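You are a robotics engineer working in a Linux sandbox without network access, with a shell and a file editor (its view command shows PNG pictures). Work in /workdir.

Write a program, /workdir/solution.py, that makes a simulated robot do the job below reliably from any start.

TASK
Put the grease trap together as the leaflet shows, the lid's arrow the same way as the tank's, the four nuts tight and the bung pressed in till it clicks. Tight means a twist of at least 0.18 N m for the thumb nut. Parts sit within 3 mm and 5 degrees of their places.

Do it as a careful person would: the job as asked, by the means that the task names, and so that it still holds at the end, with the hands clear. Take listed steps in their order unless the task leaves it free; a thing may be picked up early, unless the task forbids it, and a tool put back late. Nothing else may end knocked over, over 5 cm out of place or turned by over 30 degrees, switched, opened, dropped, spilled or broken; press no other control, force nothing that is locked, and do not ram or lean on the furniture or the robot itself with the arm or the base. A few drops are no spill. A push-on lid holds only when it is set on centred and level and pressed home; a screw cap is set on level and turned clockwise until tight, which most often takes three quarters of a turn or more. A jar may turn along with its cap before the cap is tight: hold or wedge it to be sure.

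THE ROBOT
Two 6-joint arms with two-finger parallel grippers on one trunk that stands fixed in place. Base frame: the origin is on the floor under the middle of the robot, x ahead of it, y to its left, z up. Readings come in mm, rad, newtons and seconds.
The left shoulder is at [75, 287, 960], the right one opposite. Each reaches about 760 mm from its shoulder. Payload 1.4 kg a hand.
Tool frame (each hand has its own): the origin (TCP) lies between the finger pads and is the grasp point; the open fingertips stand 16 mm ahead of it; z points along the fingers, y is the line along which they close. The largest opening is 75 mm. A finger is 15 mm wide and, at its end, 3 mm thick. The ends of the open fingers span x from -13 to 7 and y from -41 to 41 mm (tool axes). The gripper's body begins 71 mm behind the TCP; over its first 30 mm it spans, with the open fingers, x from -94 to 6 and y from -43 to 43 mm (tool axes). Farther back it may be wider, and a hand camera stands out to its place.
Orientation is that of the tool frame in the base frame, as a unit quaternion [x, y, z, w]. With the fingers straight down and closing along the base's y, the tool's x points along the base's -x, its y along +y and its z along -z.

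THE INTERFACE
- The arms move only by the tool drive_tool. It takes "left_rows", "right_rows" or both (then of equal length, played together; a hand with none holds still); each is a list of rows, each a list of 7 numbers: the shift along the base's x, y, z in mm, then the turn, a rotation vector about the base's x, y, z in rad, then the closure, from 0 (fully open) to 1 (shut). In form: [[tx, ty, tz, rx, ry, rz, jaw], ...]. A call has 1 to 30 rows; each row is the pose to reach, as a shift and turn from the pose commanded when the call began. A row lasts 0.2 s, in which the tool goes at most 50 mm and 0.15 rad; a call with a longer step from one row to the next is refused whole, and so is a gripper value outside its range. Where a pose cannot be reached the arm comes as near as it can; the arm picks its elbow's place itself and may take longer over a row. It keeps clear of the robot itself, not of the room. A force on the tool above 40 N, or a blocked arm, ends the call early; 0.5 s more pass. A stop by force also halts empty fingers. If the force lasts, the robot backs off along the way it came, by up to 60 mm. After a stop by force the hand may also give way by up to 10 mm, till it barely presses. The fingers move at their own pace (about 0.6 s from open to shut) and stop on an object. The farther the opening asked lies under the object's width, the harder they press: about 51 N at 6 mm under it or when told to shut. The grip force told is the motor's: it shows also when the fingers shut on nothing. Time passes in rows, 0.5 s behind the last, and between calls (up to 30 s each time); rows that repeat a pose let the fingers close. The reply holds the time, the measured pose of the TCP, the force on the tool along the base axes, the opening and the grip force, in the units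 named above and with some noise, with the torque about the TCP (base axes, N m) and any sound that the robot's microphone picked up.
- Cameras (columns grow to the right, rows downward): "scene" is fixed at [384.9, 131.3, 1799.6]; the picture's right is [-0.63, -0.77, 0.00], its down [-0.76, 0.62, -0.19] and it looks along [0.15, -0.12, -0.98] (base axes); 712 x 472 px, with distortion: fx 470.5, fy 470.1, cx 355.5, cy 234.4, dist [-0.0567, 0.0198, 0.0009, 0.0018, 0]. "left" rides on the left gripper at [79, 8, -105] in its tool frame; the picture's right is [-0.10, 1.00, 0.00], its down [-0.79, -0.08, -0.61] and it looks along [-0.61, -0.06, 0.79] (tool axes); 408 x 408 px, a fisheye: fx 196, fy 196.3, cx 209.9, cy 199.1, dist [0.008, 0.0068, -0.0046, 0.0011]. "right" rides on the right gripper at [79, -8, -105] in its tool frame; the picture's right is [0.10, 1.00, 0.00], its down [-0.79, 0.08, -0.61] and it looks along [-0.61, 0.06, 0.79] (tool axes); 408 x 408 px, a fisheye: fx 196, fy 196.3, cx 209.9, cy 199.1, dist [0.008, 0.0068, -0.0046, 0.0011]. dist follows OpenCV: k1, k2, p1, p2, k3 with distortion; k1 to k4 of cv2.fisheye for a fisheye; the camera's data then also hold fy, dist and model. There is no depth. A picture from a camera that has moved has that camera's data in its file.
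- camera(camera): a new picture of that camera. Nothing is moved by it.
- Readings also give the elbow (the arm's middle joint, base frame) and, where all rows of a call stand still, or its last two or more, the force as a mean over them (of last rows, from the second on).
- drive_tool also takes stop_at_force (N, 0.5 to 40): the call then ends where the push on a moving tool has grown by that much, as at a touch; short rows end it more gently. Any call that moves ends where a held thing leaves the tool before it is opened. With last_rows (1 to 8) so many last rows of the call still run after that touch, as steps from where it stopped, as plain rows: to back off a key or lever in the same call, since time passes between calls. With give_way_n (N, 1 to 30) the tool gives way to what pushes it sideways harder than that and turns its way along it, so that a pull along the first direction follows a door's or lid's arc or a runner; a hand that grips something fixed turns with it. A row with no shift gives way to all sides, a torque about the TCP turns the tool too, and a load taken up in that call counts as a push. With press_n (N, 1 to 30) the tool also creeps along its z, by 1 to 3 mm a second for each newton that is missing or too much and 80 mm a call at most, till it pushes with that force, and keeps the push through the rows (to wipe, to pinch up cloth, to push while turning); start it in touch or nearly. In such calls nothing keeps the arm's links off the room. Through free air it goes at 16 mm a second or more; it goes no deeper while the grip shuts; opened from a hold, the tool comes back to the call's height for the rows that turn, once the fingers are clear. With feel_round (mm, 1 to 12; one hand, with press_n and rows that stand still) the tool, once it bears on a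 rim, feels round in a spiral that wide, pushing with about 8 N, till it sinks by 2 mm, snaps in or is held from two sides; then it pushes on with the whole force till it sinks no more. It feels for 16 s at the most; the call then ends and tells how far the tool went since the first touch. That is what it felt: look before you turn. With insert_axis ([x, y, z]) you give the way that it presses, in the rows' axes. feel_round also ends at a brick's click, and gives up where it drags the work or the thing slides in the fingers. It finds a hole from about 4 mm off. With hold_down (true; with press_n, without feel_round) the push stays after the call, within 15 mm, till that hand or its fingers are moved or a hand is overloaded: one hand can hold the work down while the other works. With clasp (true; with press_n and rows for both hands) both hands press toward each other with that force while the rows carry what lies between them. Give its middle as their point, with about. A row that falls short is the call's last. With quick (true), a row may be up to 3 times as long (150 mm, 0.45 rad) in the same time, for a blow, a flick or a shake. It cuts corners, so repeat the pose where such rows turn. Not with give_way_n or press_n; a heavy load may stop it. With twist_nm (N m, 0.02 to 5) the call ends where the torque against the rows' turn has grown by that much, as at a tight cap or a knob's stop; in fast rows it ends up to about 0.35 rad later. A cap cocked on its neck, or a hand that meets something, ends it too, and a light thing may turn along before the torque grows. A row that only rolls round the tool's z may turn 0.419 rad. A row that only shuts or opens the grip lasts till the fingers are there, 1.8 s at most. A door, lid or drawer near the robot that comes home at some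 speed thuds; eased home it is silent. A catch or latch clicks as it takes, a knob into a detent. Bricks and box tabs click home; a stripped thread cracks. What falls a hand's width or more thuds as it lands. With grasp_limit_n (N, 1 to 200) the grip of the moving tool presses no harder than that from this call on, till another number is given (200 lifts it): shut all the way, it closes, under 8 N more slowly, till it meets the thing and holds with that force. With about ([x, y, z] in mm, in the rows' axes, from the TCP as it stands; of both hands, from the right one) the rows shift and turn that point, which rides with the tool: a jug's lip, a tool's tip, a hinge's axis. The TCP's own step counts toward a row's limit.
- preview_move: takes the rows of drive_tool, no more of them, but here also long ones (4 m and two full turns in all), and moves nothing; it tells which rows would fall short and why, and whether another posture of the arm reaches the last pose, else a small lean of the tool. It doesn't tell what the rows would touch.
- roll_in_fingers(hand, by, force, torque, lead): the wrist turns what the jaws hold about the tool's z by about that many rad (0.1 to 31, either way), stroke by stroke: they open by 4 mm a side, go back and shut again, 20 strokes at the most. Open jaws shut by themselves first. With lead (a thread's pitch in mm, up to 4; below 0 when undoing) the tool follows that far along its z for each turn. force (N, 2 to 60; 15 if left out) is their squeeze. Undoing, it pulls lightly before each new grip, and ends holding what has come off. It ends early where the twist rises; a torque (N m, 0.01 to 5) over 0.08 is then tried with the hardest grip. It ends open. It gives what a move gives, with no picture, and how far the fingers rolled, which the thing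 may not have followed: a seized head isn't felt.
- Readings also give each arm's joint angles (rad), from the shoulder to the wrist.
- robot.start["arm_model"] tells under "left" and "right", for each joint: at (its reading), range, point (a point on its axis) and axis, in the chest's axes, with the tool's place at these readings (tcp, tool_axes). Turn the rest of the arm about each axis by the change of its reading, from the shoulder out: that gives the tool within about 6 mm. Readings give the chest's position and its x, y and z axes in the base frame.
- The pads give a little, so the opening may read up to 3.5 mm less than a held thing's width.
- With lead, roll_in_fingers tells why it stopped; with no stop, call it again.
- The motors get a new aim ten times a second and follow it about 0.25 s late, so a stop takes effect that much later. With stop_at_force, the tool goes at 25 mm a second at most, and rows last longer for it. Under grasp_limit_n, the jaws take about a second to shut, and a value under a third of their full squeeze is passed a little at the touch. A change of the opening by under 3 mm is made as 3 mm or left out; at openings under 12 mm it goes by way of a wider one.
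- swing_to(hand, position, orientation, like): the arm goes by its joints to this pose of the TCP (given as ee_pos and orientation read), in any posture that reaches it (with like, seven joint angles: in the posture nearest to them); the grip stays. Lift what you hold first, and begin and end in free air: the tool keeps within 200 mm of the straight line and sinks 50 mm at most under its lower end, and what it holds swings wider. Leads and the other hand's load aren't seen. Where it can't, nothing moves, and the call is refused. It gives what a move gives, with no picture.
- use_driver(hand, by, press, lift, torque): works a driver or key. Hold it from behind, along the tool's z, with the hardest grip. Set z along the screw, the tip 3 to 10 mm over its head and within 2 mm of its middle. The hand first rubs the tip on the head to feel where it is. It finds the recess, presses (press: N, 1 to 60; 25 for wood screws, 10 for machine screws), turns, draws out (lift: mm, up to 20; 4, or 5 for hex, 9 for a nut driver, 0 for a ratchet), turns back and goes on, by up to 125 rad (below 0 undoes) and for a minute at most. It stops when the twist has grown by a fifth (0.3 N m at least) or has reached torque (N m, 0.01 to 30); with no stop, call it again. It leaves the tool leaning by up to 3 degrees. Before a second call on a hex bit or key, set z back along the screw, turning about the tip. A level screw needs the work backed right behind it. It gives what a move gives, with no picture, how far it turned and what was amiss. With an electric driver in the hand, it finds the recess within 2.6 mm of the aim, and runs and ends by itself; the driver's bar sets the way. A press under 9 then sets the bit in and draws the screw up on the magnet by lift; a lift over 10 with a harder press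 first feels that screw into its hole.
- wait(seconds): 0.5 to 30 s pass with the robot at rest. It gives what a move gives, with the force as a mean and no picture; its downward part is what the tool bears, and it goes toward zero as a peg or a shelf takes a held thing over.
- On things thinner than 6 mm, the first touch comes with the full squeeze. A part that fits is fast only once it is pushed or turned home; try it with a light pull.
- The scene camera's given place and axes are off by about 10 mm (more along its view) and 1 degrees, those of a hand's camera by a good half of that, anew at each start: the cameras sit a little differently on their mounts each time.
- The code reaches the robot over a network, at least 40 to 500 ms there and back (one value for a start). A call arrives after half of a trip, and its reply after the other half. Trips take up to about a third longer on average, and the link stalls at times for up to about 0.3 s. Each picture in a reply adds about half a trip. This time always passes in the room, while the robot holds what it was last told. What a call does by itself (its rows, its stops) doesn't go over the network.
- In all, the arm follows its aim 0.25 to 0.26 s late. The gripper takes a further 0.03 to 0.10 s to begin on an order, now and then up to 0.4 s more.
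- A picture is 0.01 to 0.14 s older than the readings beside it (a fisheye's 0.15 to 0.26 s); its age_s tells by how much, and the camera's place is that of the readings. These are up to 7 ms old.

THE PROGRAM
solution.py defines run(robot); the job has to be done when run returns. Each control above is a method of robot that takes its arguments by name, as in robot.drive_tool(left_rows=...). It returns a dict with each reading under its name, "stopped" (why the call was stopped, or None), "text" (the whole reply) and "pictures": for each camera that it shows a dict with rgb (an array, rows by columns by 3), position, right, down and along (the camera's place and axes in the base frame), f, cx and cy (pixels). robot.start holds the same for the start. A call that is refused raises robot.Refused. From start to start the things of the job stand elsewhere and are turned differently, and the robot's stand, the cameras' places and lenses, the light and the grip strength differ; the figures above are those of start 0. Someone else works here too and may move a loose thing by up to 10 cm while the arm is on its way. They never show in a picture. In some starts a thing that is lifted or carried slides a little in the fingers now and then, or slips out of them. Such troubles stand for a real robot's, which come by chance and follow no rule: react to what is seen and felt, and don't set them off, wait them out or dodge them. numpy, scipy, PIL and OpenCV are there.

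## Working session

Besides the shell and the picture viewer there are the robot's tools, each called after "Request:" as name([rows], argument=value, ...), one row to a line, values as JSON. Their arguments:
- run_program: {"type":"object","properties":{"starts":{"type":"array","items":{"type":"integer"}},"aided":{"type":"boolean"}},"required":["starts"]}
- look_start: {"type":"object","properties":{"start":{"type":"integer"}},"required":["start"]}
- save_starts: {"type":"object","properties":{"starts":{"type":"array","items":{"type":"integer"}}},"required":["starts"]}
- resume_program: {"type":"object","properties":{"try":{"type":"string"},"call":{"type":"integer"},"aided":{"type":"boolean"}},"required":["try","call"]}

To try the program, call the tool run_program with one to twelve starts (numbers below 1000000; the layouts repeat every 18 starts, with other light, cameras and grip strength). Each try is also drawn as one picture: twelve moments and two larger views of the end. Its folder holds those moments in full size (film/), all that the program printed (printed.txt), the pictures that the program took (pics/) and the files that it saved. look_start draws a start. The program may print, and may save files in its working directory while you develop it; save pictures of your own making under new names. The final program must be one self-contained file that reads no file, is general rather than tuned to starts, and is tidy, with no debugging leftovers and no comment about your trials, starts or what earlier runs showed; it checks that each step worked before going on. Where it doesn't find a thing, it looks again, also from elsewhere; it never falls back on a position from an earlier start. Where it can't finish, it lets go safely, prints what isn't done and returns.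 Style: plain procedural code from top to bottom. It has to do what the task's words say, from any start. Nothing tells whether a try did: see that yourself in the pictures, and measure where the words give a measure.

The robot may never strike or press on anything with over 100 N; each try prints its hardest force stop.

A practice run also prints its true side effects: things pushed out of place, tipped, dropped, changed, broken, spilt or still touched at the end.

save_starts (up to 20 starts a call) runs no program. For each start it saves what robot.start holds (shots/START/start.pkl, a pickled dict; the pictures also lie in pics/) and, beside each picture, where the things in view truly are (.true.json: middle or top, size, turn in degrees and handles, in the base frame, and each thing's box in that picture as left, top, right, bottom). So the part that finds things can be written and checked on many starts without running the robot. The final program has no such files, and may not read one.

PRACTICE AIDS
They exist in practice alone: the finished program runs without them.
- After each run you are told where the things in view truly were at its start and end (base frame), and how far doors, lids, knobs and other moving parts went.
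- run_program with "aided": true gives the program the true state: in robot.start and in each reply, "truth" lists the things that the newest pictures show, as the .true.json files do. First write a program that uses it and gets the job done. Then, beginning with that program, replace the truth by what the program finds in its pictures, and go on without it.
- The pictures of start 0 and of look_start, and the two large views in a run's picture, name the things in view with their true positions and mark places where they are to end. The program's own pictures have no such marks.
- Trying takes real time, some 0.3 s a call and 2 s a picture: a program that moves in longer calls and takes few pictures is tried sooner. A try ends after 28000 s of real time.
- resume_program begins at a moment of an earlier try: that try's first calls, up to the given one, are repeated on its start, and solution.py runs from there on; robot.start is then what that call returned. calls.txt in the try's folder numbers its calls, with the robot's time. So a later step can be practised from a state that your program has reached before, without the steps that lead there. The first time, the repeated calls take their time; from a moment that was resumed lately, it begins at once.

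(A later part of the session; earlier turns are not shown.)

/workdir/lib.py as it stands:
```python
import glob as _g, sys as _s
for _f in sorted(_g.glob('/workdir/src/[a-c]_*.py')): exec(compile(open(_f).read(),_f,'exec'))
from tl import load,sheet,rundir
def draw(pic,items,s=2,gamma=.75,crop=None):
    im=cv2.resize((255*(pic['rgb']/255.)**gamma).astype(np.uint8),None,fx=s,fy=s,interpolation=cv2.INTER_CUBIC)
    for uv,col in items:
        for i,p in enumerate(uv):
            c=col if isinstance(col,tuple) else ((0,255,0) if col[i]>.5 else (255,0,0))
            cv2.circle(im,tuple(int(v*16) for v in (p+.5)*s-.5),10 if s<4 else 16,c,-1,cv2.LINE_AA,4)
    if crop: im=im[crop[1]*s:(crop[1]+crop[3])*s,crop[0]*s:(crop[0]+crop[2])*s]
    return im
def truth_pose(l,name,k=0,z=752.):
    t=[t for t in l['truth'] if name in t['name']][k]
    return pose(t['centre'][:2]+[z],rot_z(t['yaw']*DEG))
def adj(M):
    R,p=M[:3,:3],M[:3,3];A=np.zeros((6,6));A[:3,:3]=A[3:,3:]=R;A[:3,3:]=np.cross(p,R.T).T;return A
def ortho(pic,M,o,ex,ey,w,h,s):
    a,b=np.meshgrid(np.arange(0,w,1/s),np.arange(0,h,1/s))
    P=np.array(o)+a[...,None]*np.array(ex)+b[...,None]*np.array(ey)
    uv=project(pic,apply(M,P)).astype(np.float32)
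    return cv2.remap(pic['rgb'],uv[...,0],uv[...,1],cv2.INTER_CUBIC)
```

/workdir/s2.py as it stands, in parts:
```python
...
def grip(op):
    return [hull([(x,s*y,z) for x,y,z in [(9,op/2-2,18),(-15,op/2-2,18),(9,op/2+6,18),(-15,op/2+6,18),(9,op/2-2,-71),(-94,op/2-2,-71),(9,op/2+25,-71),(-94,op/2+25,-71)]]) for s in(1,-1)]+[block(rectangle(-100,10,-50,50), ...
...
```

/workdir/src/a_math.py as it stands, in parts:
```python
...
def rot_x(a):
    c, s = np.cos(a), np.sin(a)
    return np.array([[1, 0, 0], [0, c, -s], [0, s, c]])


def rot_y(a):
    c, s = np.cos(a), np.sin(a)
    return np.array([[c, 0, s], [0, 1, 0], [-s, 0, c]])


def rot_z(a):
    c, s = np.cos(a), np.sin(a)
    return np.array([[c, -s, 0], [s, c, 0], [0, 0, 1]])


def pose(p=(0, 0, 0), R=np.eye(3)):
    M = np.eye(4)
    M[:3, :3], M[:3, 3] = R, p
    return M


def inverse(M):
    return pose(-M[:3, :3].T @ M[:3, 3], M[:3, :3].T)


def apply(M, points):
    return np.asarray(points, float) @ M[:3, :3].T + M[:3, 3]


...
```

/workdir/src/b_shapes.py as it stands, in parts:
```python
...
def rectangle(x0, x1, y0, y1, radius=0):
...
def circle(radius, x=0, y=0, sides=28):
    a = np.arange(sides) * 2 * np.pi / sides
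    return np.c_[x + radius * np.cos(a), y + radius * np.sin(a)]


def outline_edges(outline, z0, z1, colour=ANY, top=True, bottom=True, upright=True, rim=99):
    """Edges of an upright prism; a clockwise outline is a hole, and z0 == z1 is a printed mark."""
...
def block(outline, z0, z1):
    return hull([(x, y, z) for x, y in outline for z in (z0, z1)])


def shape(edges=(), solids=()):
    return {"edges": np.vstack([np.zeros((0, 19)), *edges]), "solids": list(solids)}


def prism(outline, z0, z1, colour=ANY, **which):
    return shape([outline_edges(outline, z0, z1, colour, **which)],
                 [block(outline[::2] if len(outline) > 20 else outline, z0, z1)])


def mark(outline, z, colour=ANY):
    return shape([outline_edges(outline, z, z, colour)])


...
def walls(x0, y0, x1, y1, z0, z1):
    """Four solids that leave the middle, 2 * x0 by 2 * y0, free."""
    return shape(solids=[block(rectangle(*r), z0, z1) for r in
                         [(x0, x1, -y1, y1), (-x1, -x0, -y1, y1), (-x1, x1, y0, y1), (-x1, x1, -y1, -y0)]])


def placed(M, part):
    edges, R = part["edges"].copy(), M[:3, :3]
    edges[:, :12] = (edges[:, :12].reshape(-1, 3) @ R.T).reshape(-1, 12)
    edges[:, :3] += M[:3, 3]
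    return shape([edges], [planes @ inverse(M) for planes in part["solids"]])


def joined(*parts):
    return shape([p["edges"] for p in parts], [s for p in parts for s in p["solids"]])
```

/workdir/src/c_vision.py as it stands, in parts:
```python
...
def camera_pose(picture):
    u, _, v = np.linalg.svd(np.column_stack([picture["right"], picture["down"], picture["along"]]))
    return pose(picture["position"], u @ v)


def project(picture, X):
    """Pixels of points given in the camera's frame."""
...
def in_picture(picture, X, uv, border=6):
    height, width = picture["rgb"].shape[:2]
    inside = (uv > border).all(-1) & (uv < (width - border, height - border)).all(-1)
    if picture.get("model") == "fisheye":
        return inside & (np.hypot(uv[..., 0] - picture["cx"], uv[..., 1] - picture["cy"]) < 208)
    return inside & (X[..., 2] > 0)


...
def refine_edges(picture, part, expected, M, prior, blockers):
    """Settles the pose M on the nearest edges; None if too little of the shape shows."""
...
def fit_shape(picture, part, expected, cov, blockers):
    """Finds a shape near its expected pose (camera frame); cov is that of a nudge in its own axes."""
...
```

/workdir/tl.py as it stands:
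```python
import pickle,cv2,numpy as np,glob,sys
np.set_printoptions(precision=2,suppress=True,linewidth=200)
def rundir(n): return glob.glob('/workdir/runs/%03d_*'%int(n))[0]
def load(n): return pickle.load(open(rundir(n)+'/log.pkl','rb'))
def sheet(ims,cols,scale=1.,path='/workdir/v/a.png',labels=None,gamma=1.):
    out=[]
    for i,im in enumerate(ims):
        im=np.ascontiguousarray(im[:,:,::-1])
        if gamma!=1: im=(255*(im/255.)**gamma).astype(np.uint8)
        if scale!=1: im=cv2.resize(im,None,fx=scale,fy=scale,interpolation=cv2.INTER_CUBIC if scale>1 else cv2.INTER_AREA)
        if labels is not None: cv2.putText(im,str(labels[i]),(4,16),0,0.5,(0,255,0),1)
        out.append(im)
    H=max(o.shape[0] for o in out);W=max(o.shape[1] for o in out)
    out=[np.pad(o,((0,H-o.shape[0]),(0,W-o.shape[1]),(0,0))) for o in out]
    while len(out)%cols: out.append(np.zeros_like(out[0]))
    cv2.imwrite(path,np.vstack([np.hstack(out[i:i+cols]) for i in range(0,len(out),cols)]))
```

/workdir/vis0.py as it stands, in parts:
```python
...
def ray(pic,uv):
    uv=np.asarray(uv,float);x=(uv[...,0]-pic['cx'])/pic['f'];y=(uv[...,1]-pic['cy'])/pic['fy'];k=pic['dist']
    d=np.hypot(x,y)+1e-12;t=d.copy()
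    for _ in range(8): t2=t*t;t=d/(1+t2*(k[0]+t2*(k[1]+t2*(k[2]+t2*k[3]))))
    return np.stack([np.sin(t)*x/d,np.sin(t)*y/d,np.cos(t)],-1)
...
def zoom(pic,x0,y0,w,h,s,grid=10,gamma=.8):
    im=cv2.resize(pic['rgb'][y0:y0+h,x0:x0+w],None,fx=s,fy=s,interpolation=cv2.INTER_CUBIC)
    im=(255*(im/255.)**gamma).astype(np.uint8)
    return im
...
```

View /workdir/v/a.png

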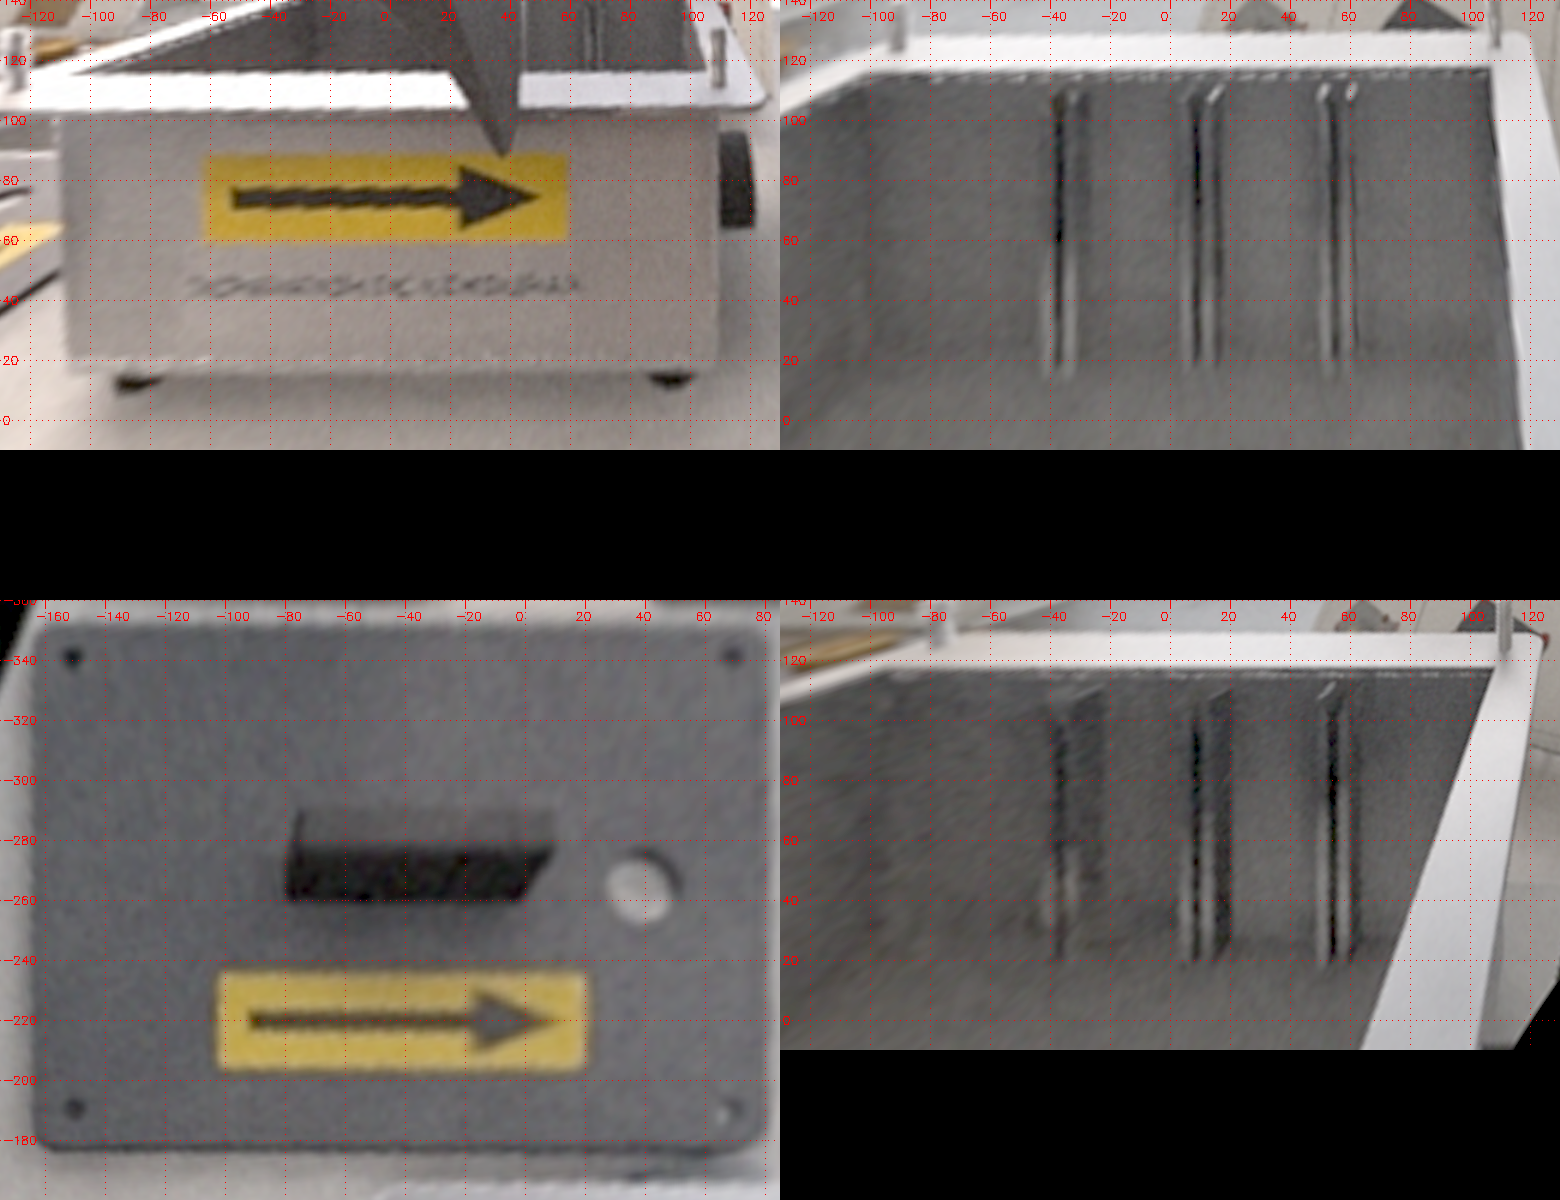

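```bash
cd /workdir; cat > geo.py <<'E'
from s2 import *
G0=dict(fu=122,fv=86,fr=10,fz1=114.5,fz0=111.5,iu=107,iv=62,bu=110,bv=65,bz=10,su=108,sv=74,sr=3,sz=131.5,lu=60,lz0=59,lz1=89,
 inz=85,inr=20,inu=132,inri=16,ouz=60,our=20,ouu=132,spu=85,spr=10,spz=35,floor=14,s0=-35,s1=11,s2=57,sg=2,sv0=56,
 nr=14,nz0=3,nz1=18,nh=3,br=15,bz0=7,bz1=10,bk=8,bz2=24,
 Lt=4,Lu=122,Lv=86,Lr=10,Hu=40,Hv=6,Hz=32,Hc=0,Ll=60,Lv0=-60,Lv1=-30,hu=82,hr=11,sh=3.8,
 pt=1.5,pw=61,pz=0,Su=58,Sv=29,Sz=80,Siu=56,Siv=27,Bu=6,Bv=27,Bz=92,Pr=14,Pz=80,Pi=11,bdu=360,bdv=140)
AX=pose(R=rot_y(np.pi/2)) # prism z -> +u ; prism x -> -z
def parts(g):
    g=type('G',(),g);P={}
    P['tank']=joined(shape([outline_edges(rectangle(-g.fu,g.fu,-g.fv,g.fv,g.fr),g.fz0,g.fz1,rim=15,upright=False)]),rim(rectangle(-g.iu,g.iu,-g.iv,g.iv),14,g.fz1,15),
      walls(g.iu,g.iv,g.fu,g.fv,g.fz0,g.fz1),walls(g.iu,g.iv,g.bu,g.bv,g.bz,112),shape([outline_edges(rectangle(-g.bu,g.bu,-g.bv,g.bv),g.bz,111.5,top=False)],[block(rectangle(-108,108,-63,63),g.bz,g.floor)]),
      *[prism(circle(g.sr,x,y,16),g.fz1,g.sz) for x in(-g.su,g.su) for y in(-g.sv,g.sv)],
      placed(pose((0,-g.bv,0),rot_x(np.pi/2)),mark(rectangle(-g.lu,g.lu,g.lz0,g.lz1),0,YELLOW)),
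      placed(pose((0,0,g.inz),rot_y(-np.pi/2)),prism(circle(g.inr),g.bu,g.inu)),
      placed(pose((0,0,g.ouz),rot_y(np.pi/2)),prism(circle(g.our),g.bu,g.ouu,DARK)),
      prism(circle(g.spr,g.spu),g.floor,g.spz,bottom=False),
      *[placed(pose((0,g.sv0+2,0),rot_x(np.pi/2)),mark(rectangle(u-g.sg,u+g.sg,20,100),0,DARK)) for u in(g.s0,g.s1,g.s2)])
    nut=joined(prism(circle(g.nr),g.nz0,g.nz1,RED),mark(circle(g.nh,sides=12),g.nz1,DARK))
    for k in range(4):P['nut%d'%k]=placed(pose((-125+60*k,-147,0)),nut)
    P['bung']=placed(pose((115,-147,0)),joined(prism(circle(g.br),g.bz0,g.bz1,ORANGE),prism(circle(g.bk),g.bz1,g.bz2)))
    P['lid']=placed(pose((-262,-42,0),rot_z(np.pi/2)),joined(prism(rectangle(-g.Lu,g.Lu,-g.Lv,g.Lv,g.Lr),0,g.Lt,DARK),prism(rectangle(g.Hc-g.Hu,g.Hc+g.Hu,-g.Hv,g.Hv),g.Lt,g.Hz),
       mark(rectangle(-g.Ll,g.Ll,g.Lv0,g.Lv1),g.Lt,YELLOW),rim(circle(g.hr,g.hu),0,g.Lt),*[rim(circle(g.sh,x,y,12),0,g.Lt) for x in(-g.su,g.su) for y in(-g.sv,g.sv)]))
    for n,u,hh,c in[('screen',290,90,ANY),('weir',240,72,YELLOW),('baffle',190,92,BLUE)]:
        P[n]=joined(placed(pose((u,24,0)),prism(rectangle(-g.pt,g.pt,-g.pw,g.pw),0,hh+g.pz,c,bottom=False)),shape(solids=[block(rectangle(u-7,u+7,24-60,24+60),0,17)]))
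    P['strainer']=placed(pose((215,-117,0)),joined(shape([outline_edges(rectangle(-g.Su,g.Su,-g.Sv,g.Sv),0,g.Sz,rim=2)]),rim(rectangle(-g.Siu,g.Siu,-g.Siv,g.Siv),0,g.Sz,2),walls(g.Siu,g.Siv,g.Su,g.Sv,0,g.Sz),
        prism(rectangle(-g.Bu,g.Bu,-g.Bv,g.Bv),g.Sz,g.Bz,bottom=False)))
    P['pipe']=placed(pose((325,-117,0)),joined(prism(circle(g.Pr),0,g.Pz),rim(circle(g.Pi),0,g.Pz,3)))
    P['board']=prism(rectangle(-g.bdu,g.bdu,-42-g.bdv,-42+g.bdv,8),-12,0,bottom=False,upright=False)
    return P
def toolof(l,h): return pose(l['read'][h+'_ee_pos'],Rotation.from_quat(l['read'][h+'_orientation']).as_matrix())
VIEWS=[(9,i) for i in list(range(5,18))+list(range(21,31))]+[(5,i) for i in list(range(2,17))+[21,22,23]]+[(3,i) for i in range(7,15)]
if __name__=='__main__':
  import sys,os
  LL={r:load(r) for r in set(v[0] for v in VIEWS)}
  g=dict(G0);poses={}
  if os.path.exists('geo.pkl') and len(sys.argv)>1: g1,poses=pickle.load(open('geo.pkl','rb'));g.update({k:v for k,v in g1.items() if k in g and k not in sys.argv})
  names=list(g)
  for it in range(4):
    K=joined(*parts(g).values());D=[]
    for n in names:
        K2=joined(*parts({**g,n:g[n]+1e-4}).values());D.append((K2['edges'][:,:3]-K['edges'][:,:3])*1e4 if len(K2['edges'])==len(K['edges']) else 0*K['edges'][:,:3])
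    H=np.eye(len(names))/2.**2;b=np.zeros(len(names));tot=[];F={}
    for r,i in VIEWS:
        l=LL[r][i];pic=l['pic'];h=l['cam'];C=camera_pose(pic)
        bl=[p@inverse(toolof(l,h))@C for p in grip(l['read'][h+'_opening'])]
        if (r,i) not in poses:
            t=[x for x in LL[r] if any('tank' in t['name'] for t in x['truth'] or [])][0]
            M=inverse(C)@truth_pose(t,'tank');A=adj(inverse(M));cov=A@np.diag([8,8,8,.04,.04,.04])**2@A.T
            f=fit_shape(pic,K,M,cov,bl)
        else: f=refine_edges(pic,K,poses[r,i],poses[r,i],np.eye(6)*1e-3,bl)
        poses[r,i]=M=f['pose'];s=f['samples'];X=K['edges'][s['ids'],:3];F[r,i]=f
        u0=project(pic,apply(M,X))
        Jg=np.stack([((project(pic,apply(M,X+1e-3*d[s['ids']]))-u0)*s['normal']).sum(1)*1e3 for d in D],1)
        w=f['matches']*s['weight']*.3/.25;J=s['jacobian']
        Q=Jg-J@np.linalg.solve((J.T*w)@J,(J.T*w)@Jg)
        H+=(Q.T*w)@Q;b+=(Q.T*w)@f['residual'];tot.append(f['match'])
    d=np.linalg.solve(H,b)
    for n,x in zip(names,d):g[n]+=x*1.5
    print(it,np.mean(tot).round(3),np.abs(d).max().round(2))
  sd=np.sqrt(np.diag(np.linalg.inv(H)))
  print('  '.join('%s %.1f(%+.1f)'%(n,g[n],x) for n,x in zip(names,d)))
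  print({v:round(float(t),2) for v,t in zip(VIEWS,tot) if t<.72})
  pickle.dump((g,poses),open('geo.pkl','wb'));pickle.dump(F,open('geoF.pkl','wb'))
E
time python3 geo.py; time python3 geo.py c
```

```text
0 0.759 2.85
1 0.811 1.14
2 0.818 0.26
3 0.763 0.2
fu 121.9(+0.0)  fv 86.1(-0.0)  fr 8.2(-0.0)  fz1 113.1(-0.1)  fz0 112.8(+0.0)  iu 107.0(-0.0)  iv 61.9(-0.0)  bu 108.6(-0.0)  bv 63.7(+0.0)  bz 10.0(+0.0)  su 108.1(-0.0)  sv 74.1(-0.0)  sr 2.8(-0.0)  sz 131.0(+0.0)  lu 59.2(+0.0)  lz0 56.7(-0.0)  lz1 86.7(+0.0)  inz 83.4(+0.0)  inr 19.7(-0.0)  inu 131.5(+0.1)  inri 16.0(+0.0)  ouz 58.0(-0.2)  our 20.2(+0.1)  ouu 132.1(-0.0)  spu 84.0(-0.0)  spr 10.3(-0.0)  spz 37.3(+0.0)  floor 14.0(+0.0)  s0 -34.7(+0.0)  s1 10.3(-0.0)  s2 55.3(-0.1)  sg 1.9(+0.0)  sv0 51.8(-0.0)  nr 13.0(+0.0)  nz0 5.8(-0.1)  nz1 18.0(+0.0)  nh 2.8(-0.0)  br 14.5(-0.0)  bz0 7.8(-0.2)  bz1 10.6(+0.2)  bk 8.8(+0.0)  bz2 23.8(-0.0)  Lt 6.3(-0.1)  Lu 121.7(-0.0)  Lv 85.8(-0.0)  Lr 8.2(-0.1)  Hu 38.6(-0.0)  Hv 7.1(+0.1)  Hz 31.7(-0.1)  Hc -0.5(-0.0)  Ll 60.2(-0.0)  Lv0 -60.3(+0.0)  Lv1 -29.9(+0.0)  hu 79.8(-0.0)  hr 11.3(+0.0)  sh 3.4(+0.0)  pt 1.5(-0.0)  pw 60.6(-0.0)  pz -0.1(-0.1)  Su 57.6(+0.0)  Sv 28.5(+0.0)  Sz 78.1(-0.0)  Siu 55.1(+0.0)  Siv 26.0(+0.0)  Bu 5.8(-0.0)  Bv 25.4(-0.0)  Bz 91.2(-0.0)  Pr 13.8(+0.0)  Pz 79.6(-0.0)  Pi 10.9(+0.0)  bdu 359.2(-0.0)  bdv 138.9(-0.0)
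{(5, 7): 0.68, (3, 9): 0.64, (3, 10): 0.65, (3, 11): 0.67, (3, 12): 0.72, (3, 13): 0.69, (3, 14): 0.69}
0 0.764 0.13
1 0.763 0.07
2 0.763 0.16
3 0.763 0.09
fu 121.9(+0.0)  fv 86.1(+0.0)  fr 8.2(-0.0)  fz1 113.1(-0.0)  fz0 112.8(+0.0)  iu 107.0(+0.0)  iv 61.9(-0.0)  bu 108.6(-0.0)  bv 63.7(+0.0)  bz 10.0(+0.0)  su 108.0(+0.0)  sv 74.1(+0.0)  sr 2.8(-0.0)  sz 131.2(+0.0)  lu 59.3(+0.0)  lz0 56.8(+0.0)  lz1 86.8(+0.0)  inz 83.5(+0.0)  inr 19.7(-0.0)  inu 131.6(+0.0)  inri 16.0(+0.0)  ouz 57.4(-0.1)  our 20.8(+0.1)  ouu 132.1(+0.0)  spu 84.0(+0.0)  spr 10.3(+0.0)  spz 37.4(-0.0)  floor 14.1(+0.0)  s0 -34.7(-0.0)  s1 10.3(+0.0)  s2 55.3(-0.0)  sg 1.9(-0.0)  sv0 51.8(+0.0)  nr 13.0(+0.0)  nz0 5.9(+0.0)  nz1 17.9(-0.0)  nh 2.8(-0.0)  br 14.6(+0.0)  bz0 7.9(+0.0)  bz1 10.5(+0.0)  bk 8.7(-0.0)  bz2 23.9(-0.0)  Lt 6.3(-0.0)  Lu 121.7(-0.0)  Lv 85.8(+0.0)  Lr 8.2(-0.0)  Hu 38.4(-0.0)  Hv 7.4(+0.0)  Hz 31.5(-0.0)  Hc -0.4(-0.0)  Ll 60.2(+0.0)  Lv0 -60.3(+0.0)  Lv1 -29.9(+0.0)  hu 79.9(+0.0)  hr 11.3(+0.0)  sh 3.5(+0.0)  pt 1.5(+0.0)  pw 60.6(-0.0)  pz -0.0(-0.0)  Su 57.6(+0.0)  Sv 28.5(+0.0)  Sz 78.2(-0.0)  Siu 55.2(+0.0)  Siv 25.9(-0.0)  Bu 5.8(+0.0)  Bv 25.4(+0.0)  Bz 91.2(+0.0)  Pr 13.8(-0.0)  Pz 79.7(-0.0)  Pi 10.9(+0.0)  bdu 359.2(-0.0)  bdv 138.9(+0.0)
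{(5, 7): 0.68, (3, 9): 0.64, (3, 10): 0.65, (3, 11): 0.67, (3, 12): 0.71, (3, 13): 0.69, (3, 14): 0.69}
real	0m42.487s
user	1m5.821s
sys	0m1.431s

real	0m25.012s
user	0m33.426s
sys	0m1.386s
```

```bash
cd /workdir; cat > s4.py <<'E'
from geo import *
F=pickle.load(open('geoF.pkl','rb'))
ims=[]
for r,i,c,s in[(3,10,(0,0,400,250),2),(5,7,(0,0,400,250),2),(9,23,(20,30,200,125),4),(9,13,(200,0,200,125),4),(9,7,(80,10,200,125),4),(9,29,(90,10,200,125),4)]:
    f=F[r,i];ims.append(draw(load(r)[i]['pic'],[(f['samples']['uv'],f['matches'])],s=s,crop=c))
sheet(ims,2)
E
python3 s4.py
```

```text
(no output)
```

View /workdir/v/a.png

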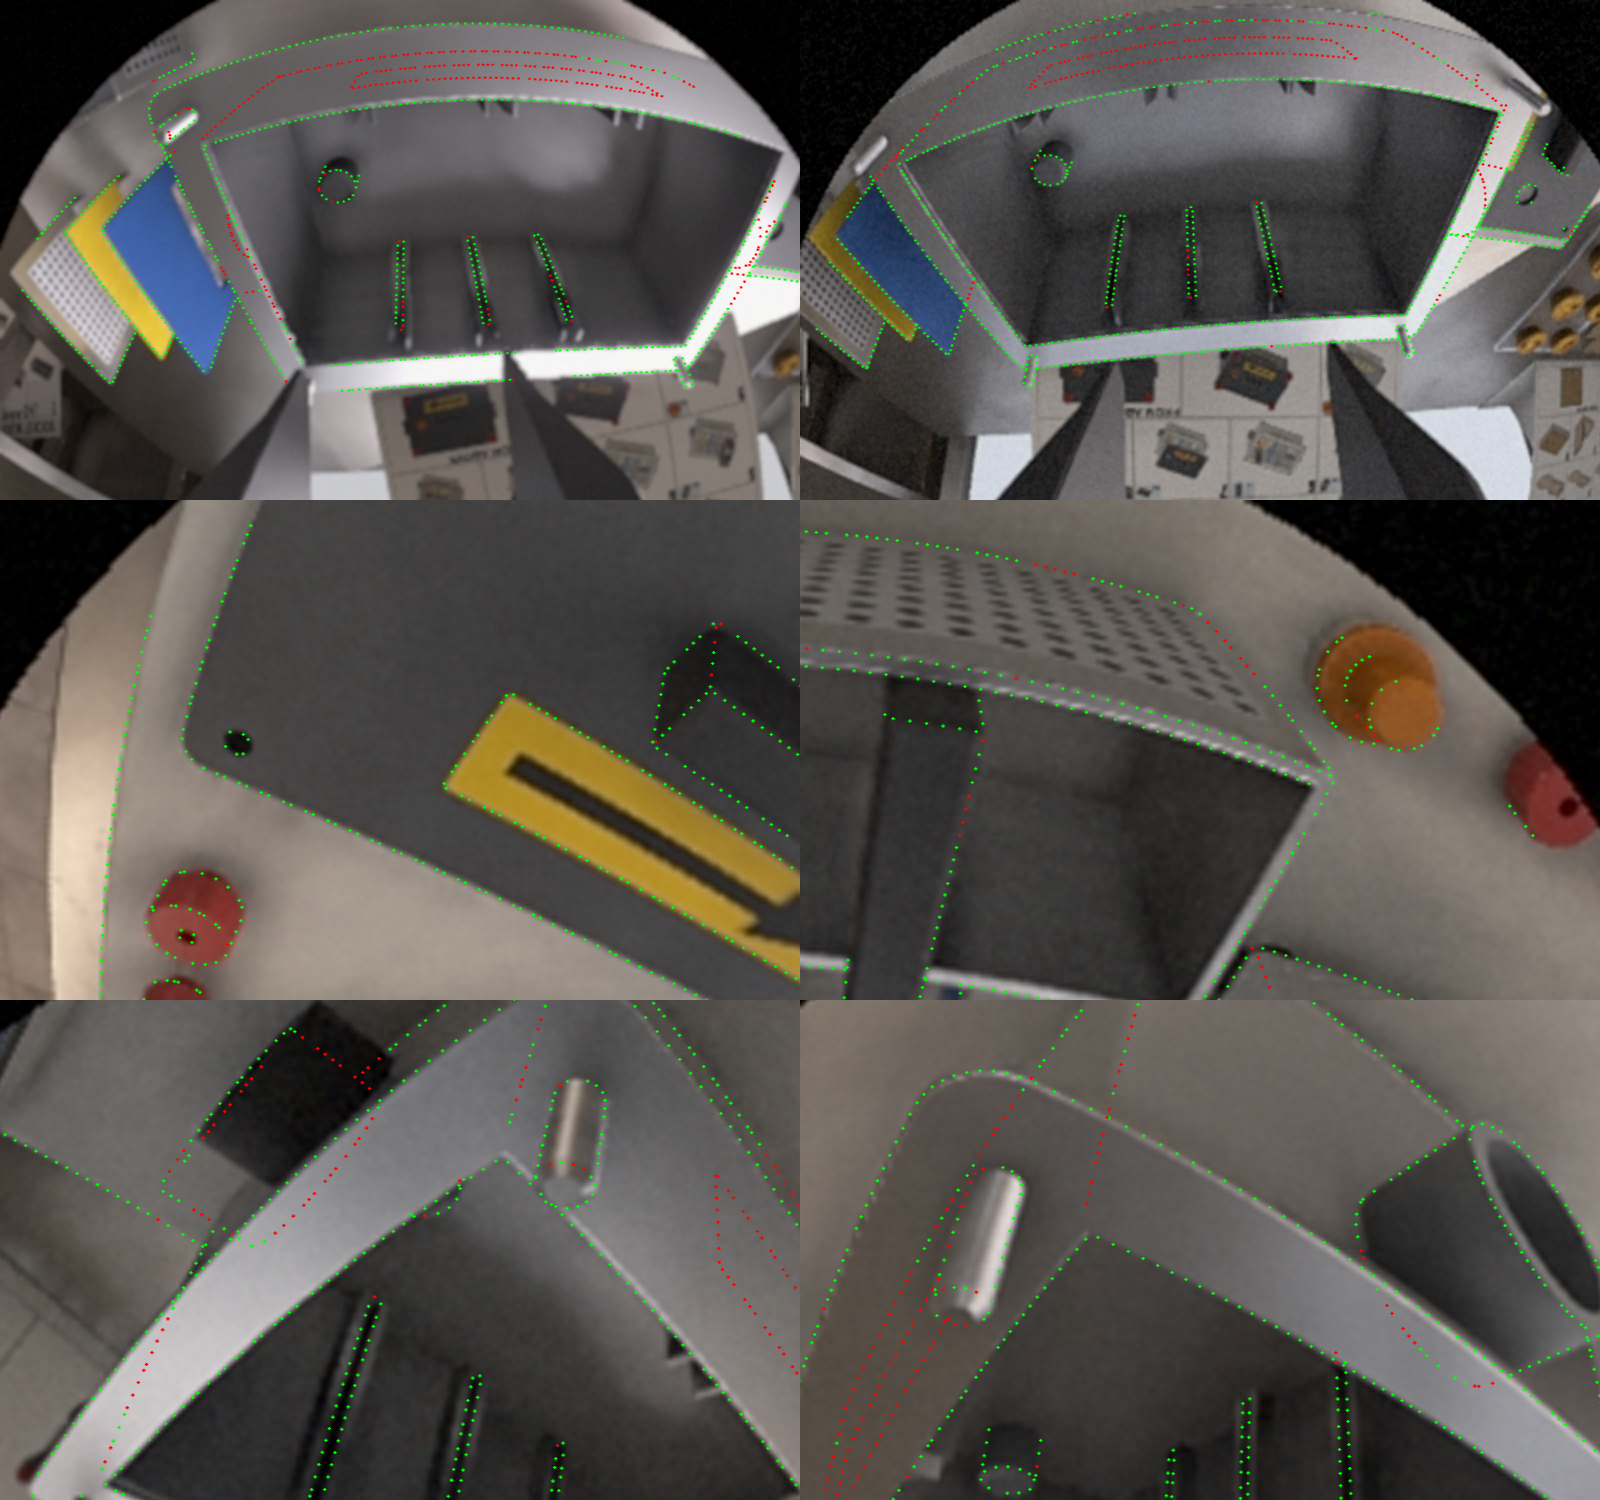

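```bash
cd /workdir; python3 - <<'E'
import re
s=open('geo.py').read()
s=s.replace("shape([outline_edges(rectangle(-g.fu,g.fu,-g.fv,g.fv,g.fr),g.fz0,g.fz1,rim=15,upright=False)])","mark(rectangle(-g.fu,g.fu,-g.fv,g.fv,g.fr),g.fz1)").replace("g.fz0,g.fz1)","g.fz1-3,g.fz1)").replace("ouz=60,our=20","ouz=60,our=16").replace("g.bz,111.5,top","g.bz,110,top")
open('geo.py','w').write(s)
from lib import *
for r,i in[(9,5),(9,23),(5,3),(3,9)]:
    p=load(r)[i]['pic'];yy,xx=np.mgrid[:408,:408];R=np.hypot(xx-p['cx'],yy-p['cy']);g=p['rgb'].mean(2)
    print(p['cx'],p['cy'],p['f'],[int(g[(R>a)&(R<a+2)&(yy<200)].mean()) for a in range(210,240,2)])
E
sed -i 's/picture\["cy"\]) < 208)/picture["cy"]) < 1.09 * picture["f"])/' src/c_vision.py
python3 geo.py c ouz our
cat > s4.py <<'E'
from geo import *
L=load(5)
ims=[]
from vis0 import zoom
for i in (17,18,19,20): ims.append(zoom(L[i]['pic'],50,150,320,200,2.5,gamma=.6));print(L[i]['read']['left_opening'])
L=load(9)
for i in (0,2): ims.append(zoom(L[i]['pic'],50,20,320,200,2.5,gamma=.6))
sheet(ims,2)
E
python3 s4.py
```

```text
209.9 199.1 196.0 [56, 56, 58, 57, 58, 62, 36, 0, 0, 0, 0, 0, 0, 0, 0]
209.9 199.1 196.0 [93, 92, 92, 92, 92, 93, 54, 0, 0, 0, 0, 0, 0, 0, 0]
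209.9 199.1 196.0 [68, 70, 72, 74, 77, 80, 48, 1, 0, 0, 1, 1, 0, 1, 0]
209.9 199.1 196.0 [103, 101, 97, 94, 92, 90, 58, 6, 0, 0, 0, 0, 0, 0, 0]
0 0.823 2.6
1 0.828 0.21
2 0.828 0.09
3 0.828 0.07
fu 121.9(+0.0)  fv 86.1(+0.0)  fr 8.1(-0.0)  fz1 113.9(+0.0)  fz0 112.8(+0.0)  iu 107.0(+0.0)  iv 61.8(+0.0)  bu 109.4(+0.0)  bv 64.4(-0.0)  bz 13.7(-0.0)  su 108.1(+0.0)  sv 74.1(+0.0)  sr 2.8(+0.0)  sz 131.8(+0.0)  lu 59.6(-0.0)  lz0 57.9(+0.0)  lz1 88.0(+0.0)  inz 84.1(+0.0)  inr 19.7(-0.0)  inu 131.6(+0.0)  inri 16.0(+0.0)  ouz 60.1(-0.1)  our 16.0(-0.0)  ouu 132.4(+0.0)  spu 84.0(-0.0)  spr 10.3(+0.0)  spz 38.1(-0.0)  floor 14.1(+0.0)  s0 -34.7(+0.0)  s1 10.3(-0.0)  s2 55.4(-0.0)  sg 1.9(+0.0)  sv0 51.9(-0.0)  nr 13.0(+0.0)  nz0 6.5(-0.0)  nz1 18.6(+0.0)  nh 2.9(+0.0)  br 14.6(-0.0)  bz0 8.6(-0.0)  bz1 11.2(-0.0)  bk 8.7(-0.0)  bz2 24.7(+0.1)  Lt 6.8(-0.0)  Lu 121.7(+0.0)  Lv 85.7(+0.0)  Lr 8.3(+0.1)  Hu 38.5(+0.0)  Hv 7.4(+0.0)  Hz 32.0(-0.0)  Hc -0.4(+0.0)  Ll 60.2(+0.0)  Lv0 -60.3(-0.0)  Lv1 -29.9(+0.0)  hu 79.9(+0.0)  hr 11.2(-0.1)  sh 3.5(-0.0)  pt 1.5(-0.0)  pw 60.6(+0.0)  pz 0.8(+0.0)  Su 57.5(-0.0)  Sv 28.6(+0.0)  Sz 79.0(+0.0)  Siu 55.2(-0.0)  Siv 26.0(+0.0)  Bu 5.8(-0.0)  Bv 25.4(-0.0)  Bz 92.0(+0.0)  Pr 13.8(+0.0)  Pz 80.4(-0.0)  Pi 10.9(+0.0)  bdu 359.5(+0.0)  bdv 139.1(+0.0)
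{}
53.0
29.1
11.1
0.0
```

View /workdir/v/a.png

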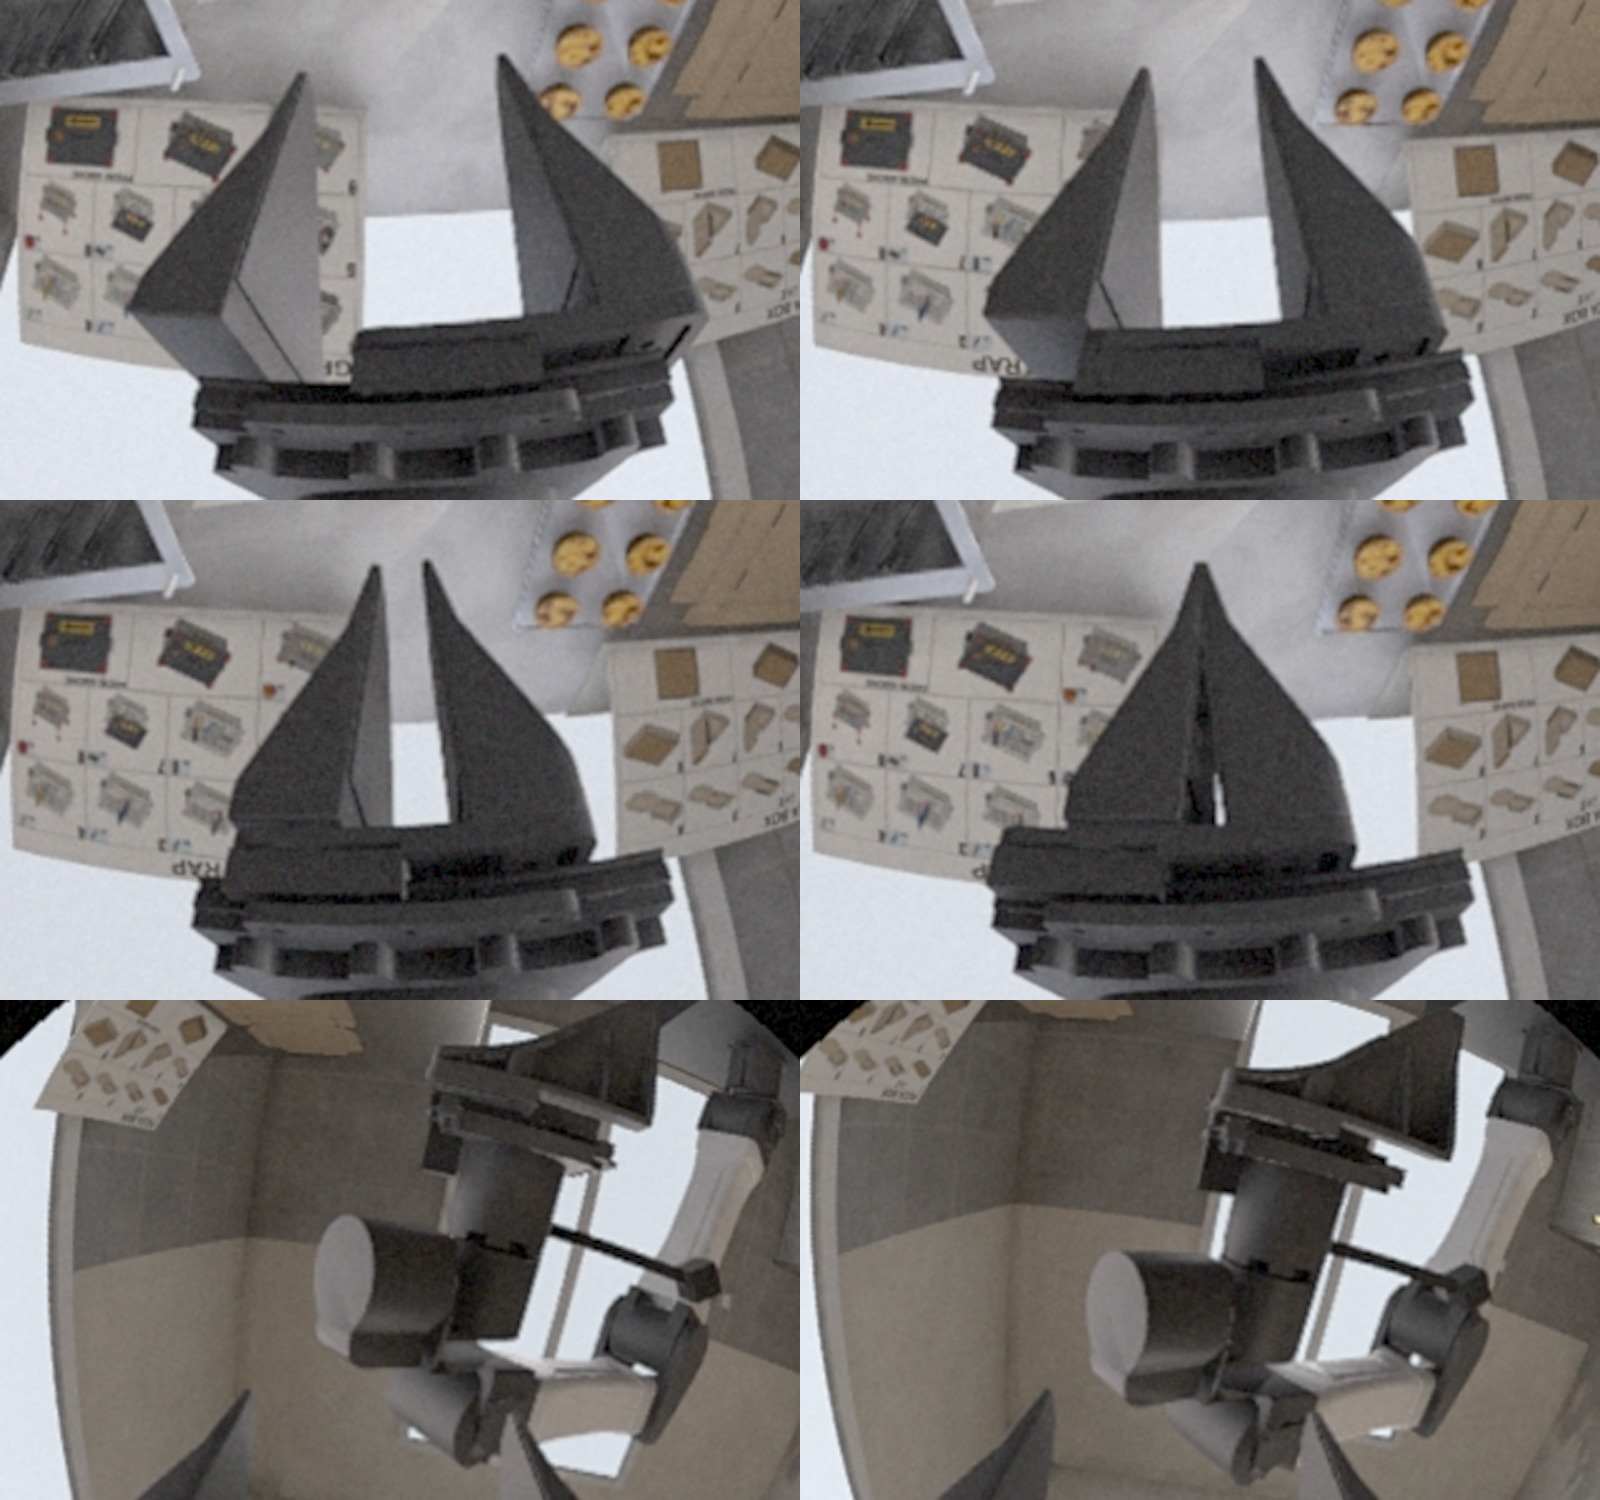

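```bash
cd /workdir; cat > s5.py <<'E'
from geo import *
from vis0 import ray
from scipy.optimize import least_squares
L=load(5);l=L[17];pic=l['pic'];E=inverse(toolof(l,'left'))@camera_pose(pic);print(E)
ops=[53,29.1,11.1,0];off=[(0,0),(800,0),(0,500),(800,500)]
O={'tipL':[(303,73),(1146,68),(378,565),(1201,563)],'tipR':[(499,56),(1256,58),(424,561),(1201,563)],
'backtipL':[(314,90),(1156,88),None,None],
'baseL':[(222,313),(1086,318),(343,820),None],'outL':[(128,313),(986,315),(229,818),(1063,820)],'kneeL':[(140,285),(991,283),(236,783),(1074,781)],
'kneeR':[(668,213),(1414,238),(570,752),(1334,760)],'outR':[(706,310),(1446,332),(596,841),(1358,846)],'markL':[(238,280),(1100,281),(351,775),None]}
for k,v in O.items():
    s=-1 if k[-1]=='L' else 1
    def res(x):
        r=[]
        for op,o,p in zip(ops,off,v):
            if p: r+=list(project(pic,apply(inverse(E),x+[0,s*op/2,0]))-[(p[0]-o[0]+.5)/2.5-.5+50,(p[1]-o[1]+.5)/2.5-.5+150])
        return r
    r=least_squares(res,np.array([0,0,-10.]));print(k,r.x,np.abs(r.fun).max().round(1))
def pl(p,y):
    d=E[:3,:3]@ray(pic,[(p[0]+.5)/2.5-.5+50,(p[1]+.5)/2.5-.5+150]);return E[:3,3]+d*(y-E[1,3])/d[1]
for p in [(314,90),(316,150),(318,220),(320,300),(322,380)]: print(pl(p,-26.5-2))
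import pickle
ims=[pickle.load(open('shots/%d/start.pkl'%s,'rb'))['pictures'][h]['rgb'][150:330,50:370] for s in range(0,12,2) for h in('left','right')]
sheet(ims,4,1.4,gamma=.7)
E
python3 s5.py
```

```text
[[  -0.1    -0.79   -0.61   80.52]
 [   1.     -0.08   -0.06    7.99]
 [   0.     -0.61    0.79 -103.91]
 [   0.      0.      0.      1.  ]]
tipL [14.38  1.33  7.69] 0.5
tipR [12.92  1.75 10.4 ] 0.5
backtipL [7.2  2.89 9.02] 0.3
baseL [ 12.72  -2.38 -64.9 ] 1.1
outL [ 13.2  -21.09 -65.63] 0.8
kneeL [ 15.2  -20.03 -59.93] 1.9
kneeR [ 11.97  24.72 -53.25] 7.1
outR [ 10.26  25.69 -71.12] 2.6
markL [ 11.08  -1.82 -56.05] 1.1
[ -3.91 -28.5   26.63]
[-17.1  -28.5   12.22]
[-30.65 -28.5   -5.25]
[-44.05 -28.5  -25.97]
[-55.76 -28.5  -47.42]
```

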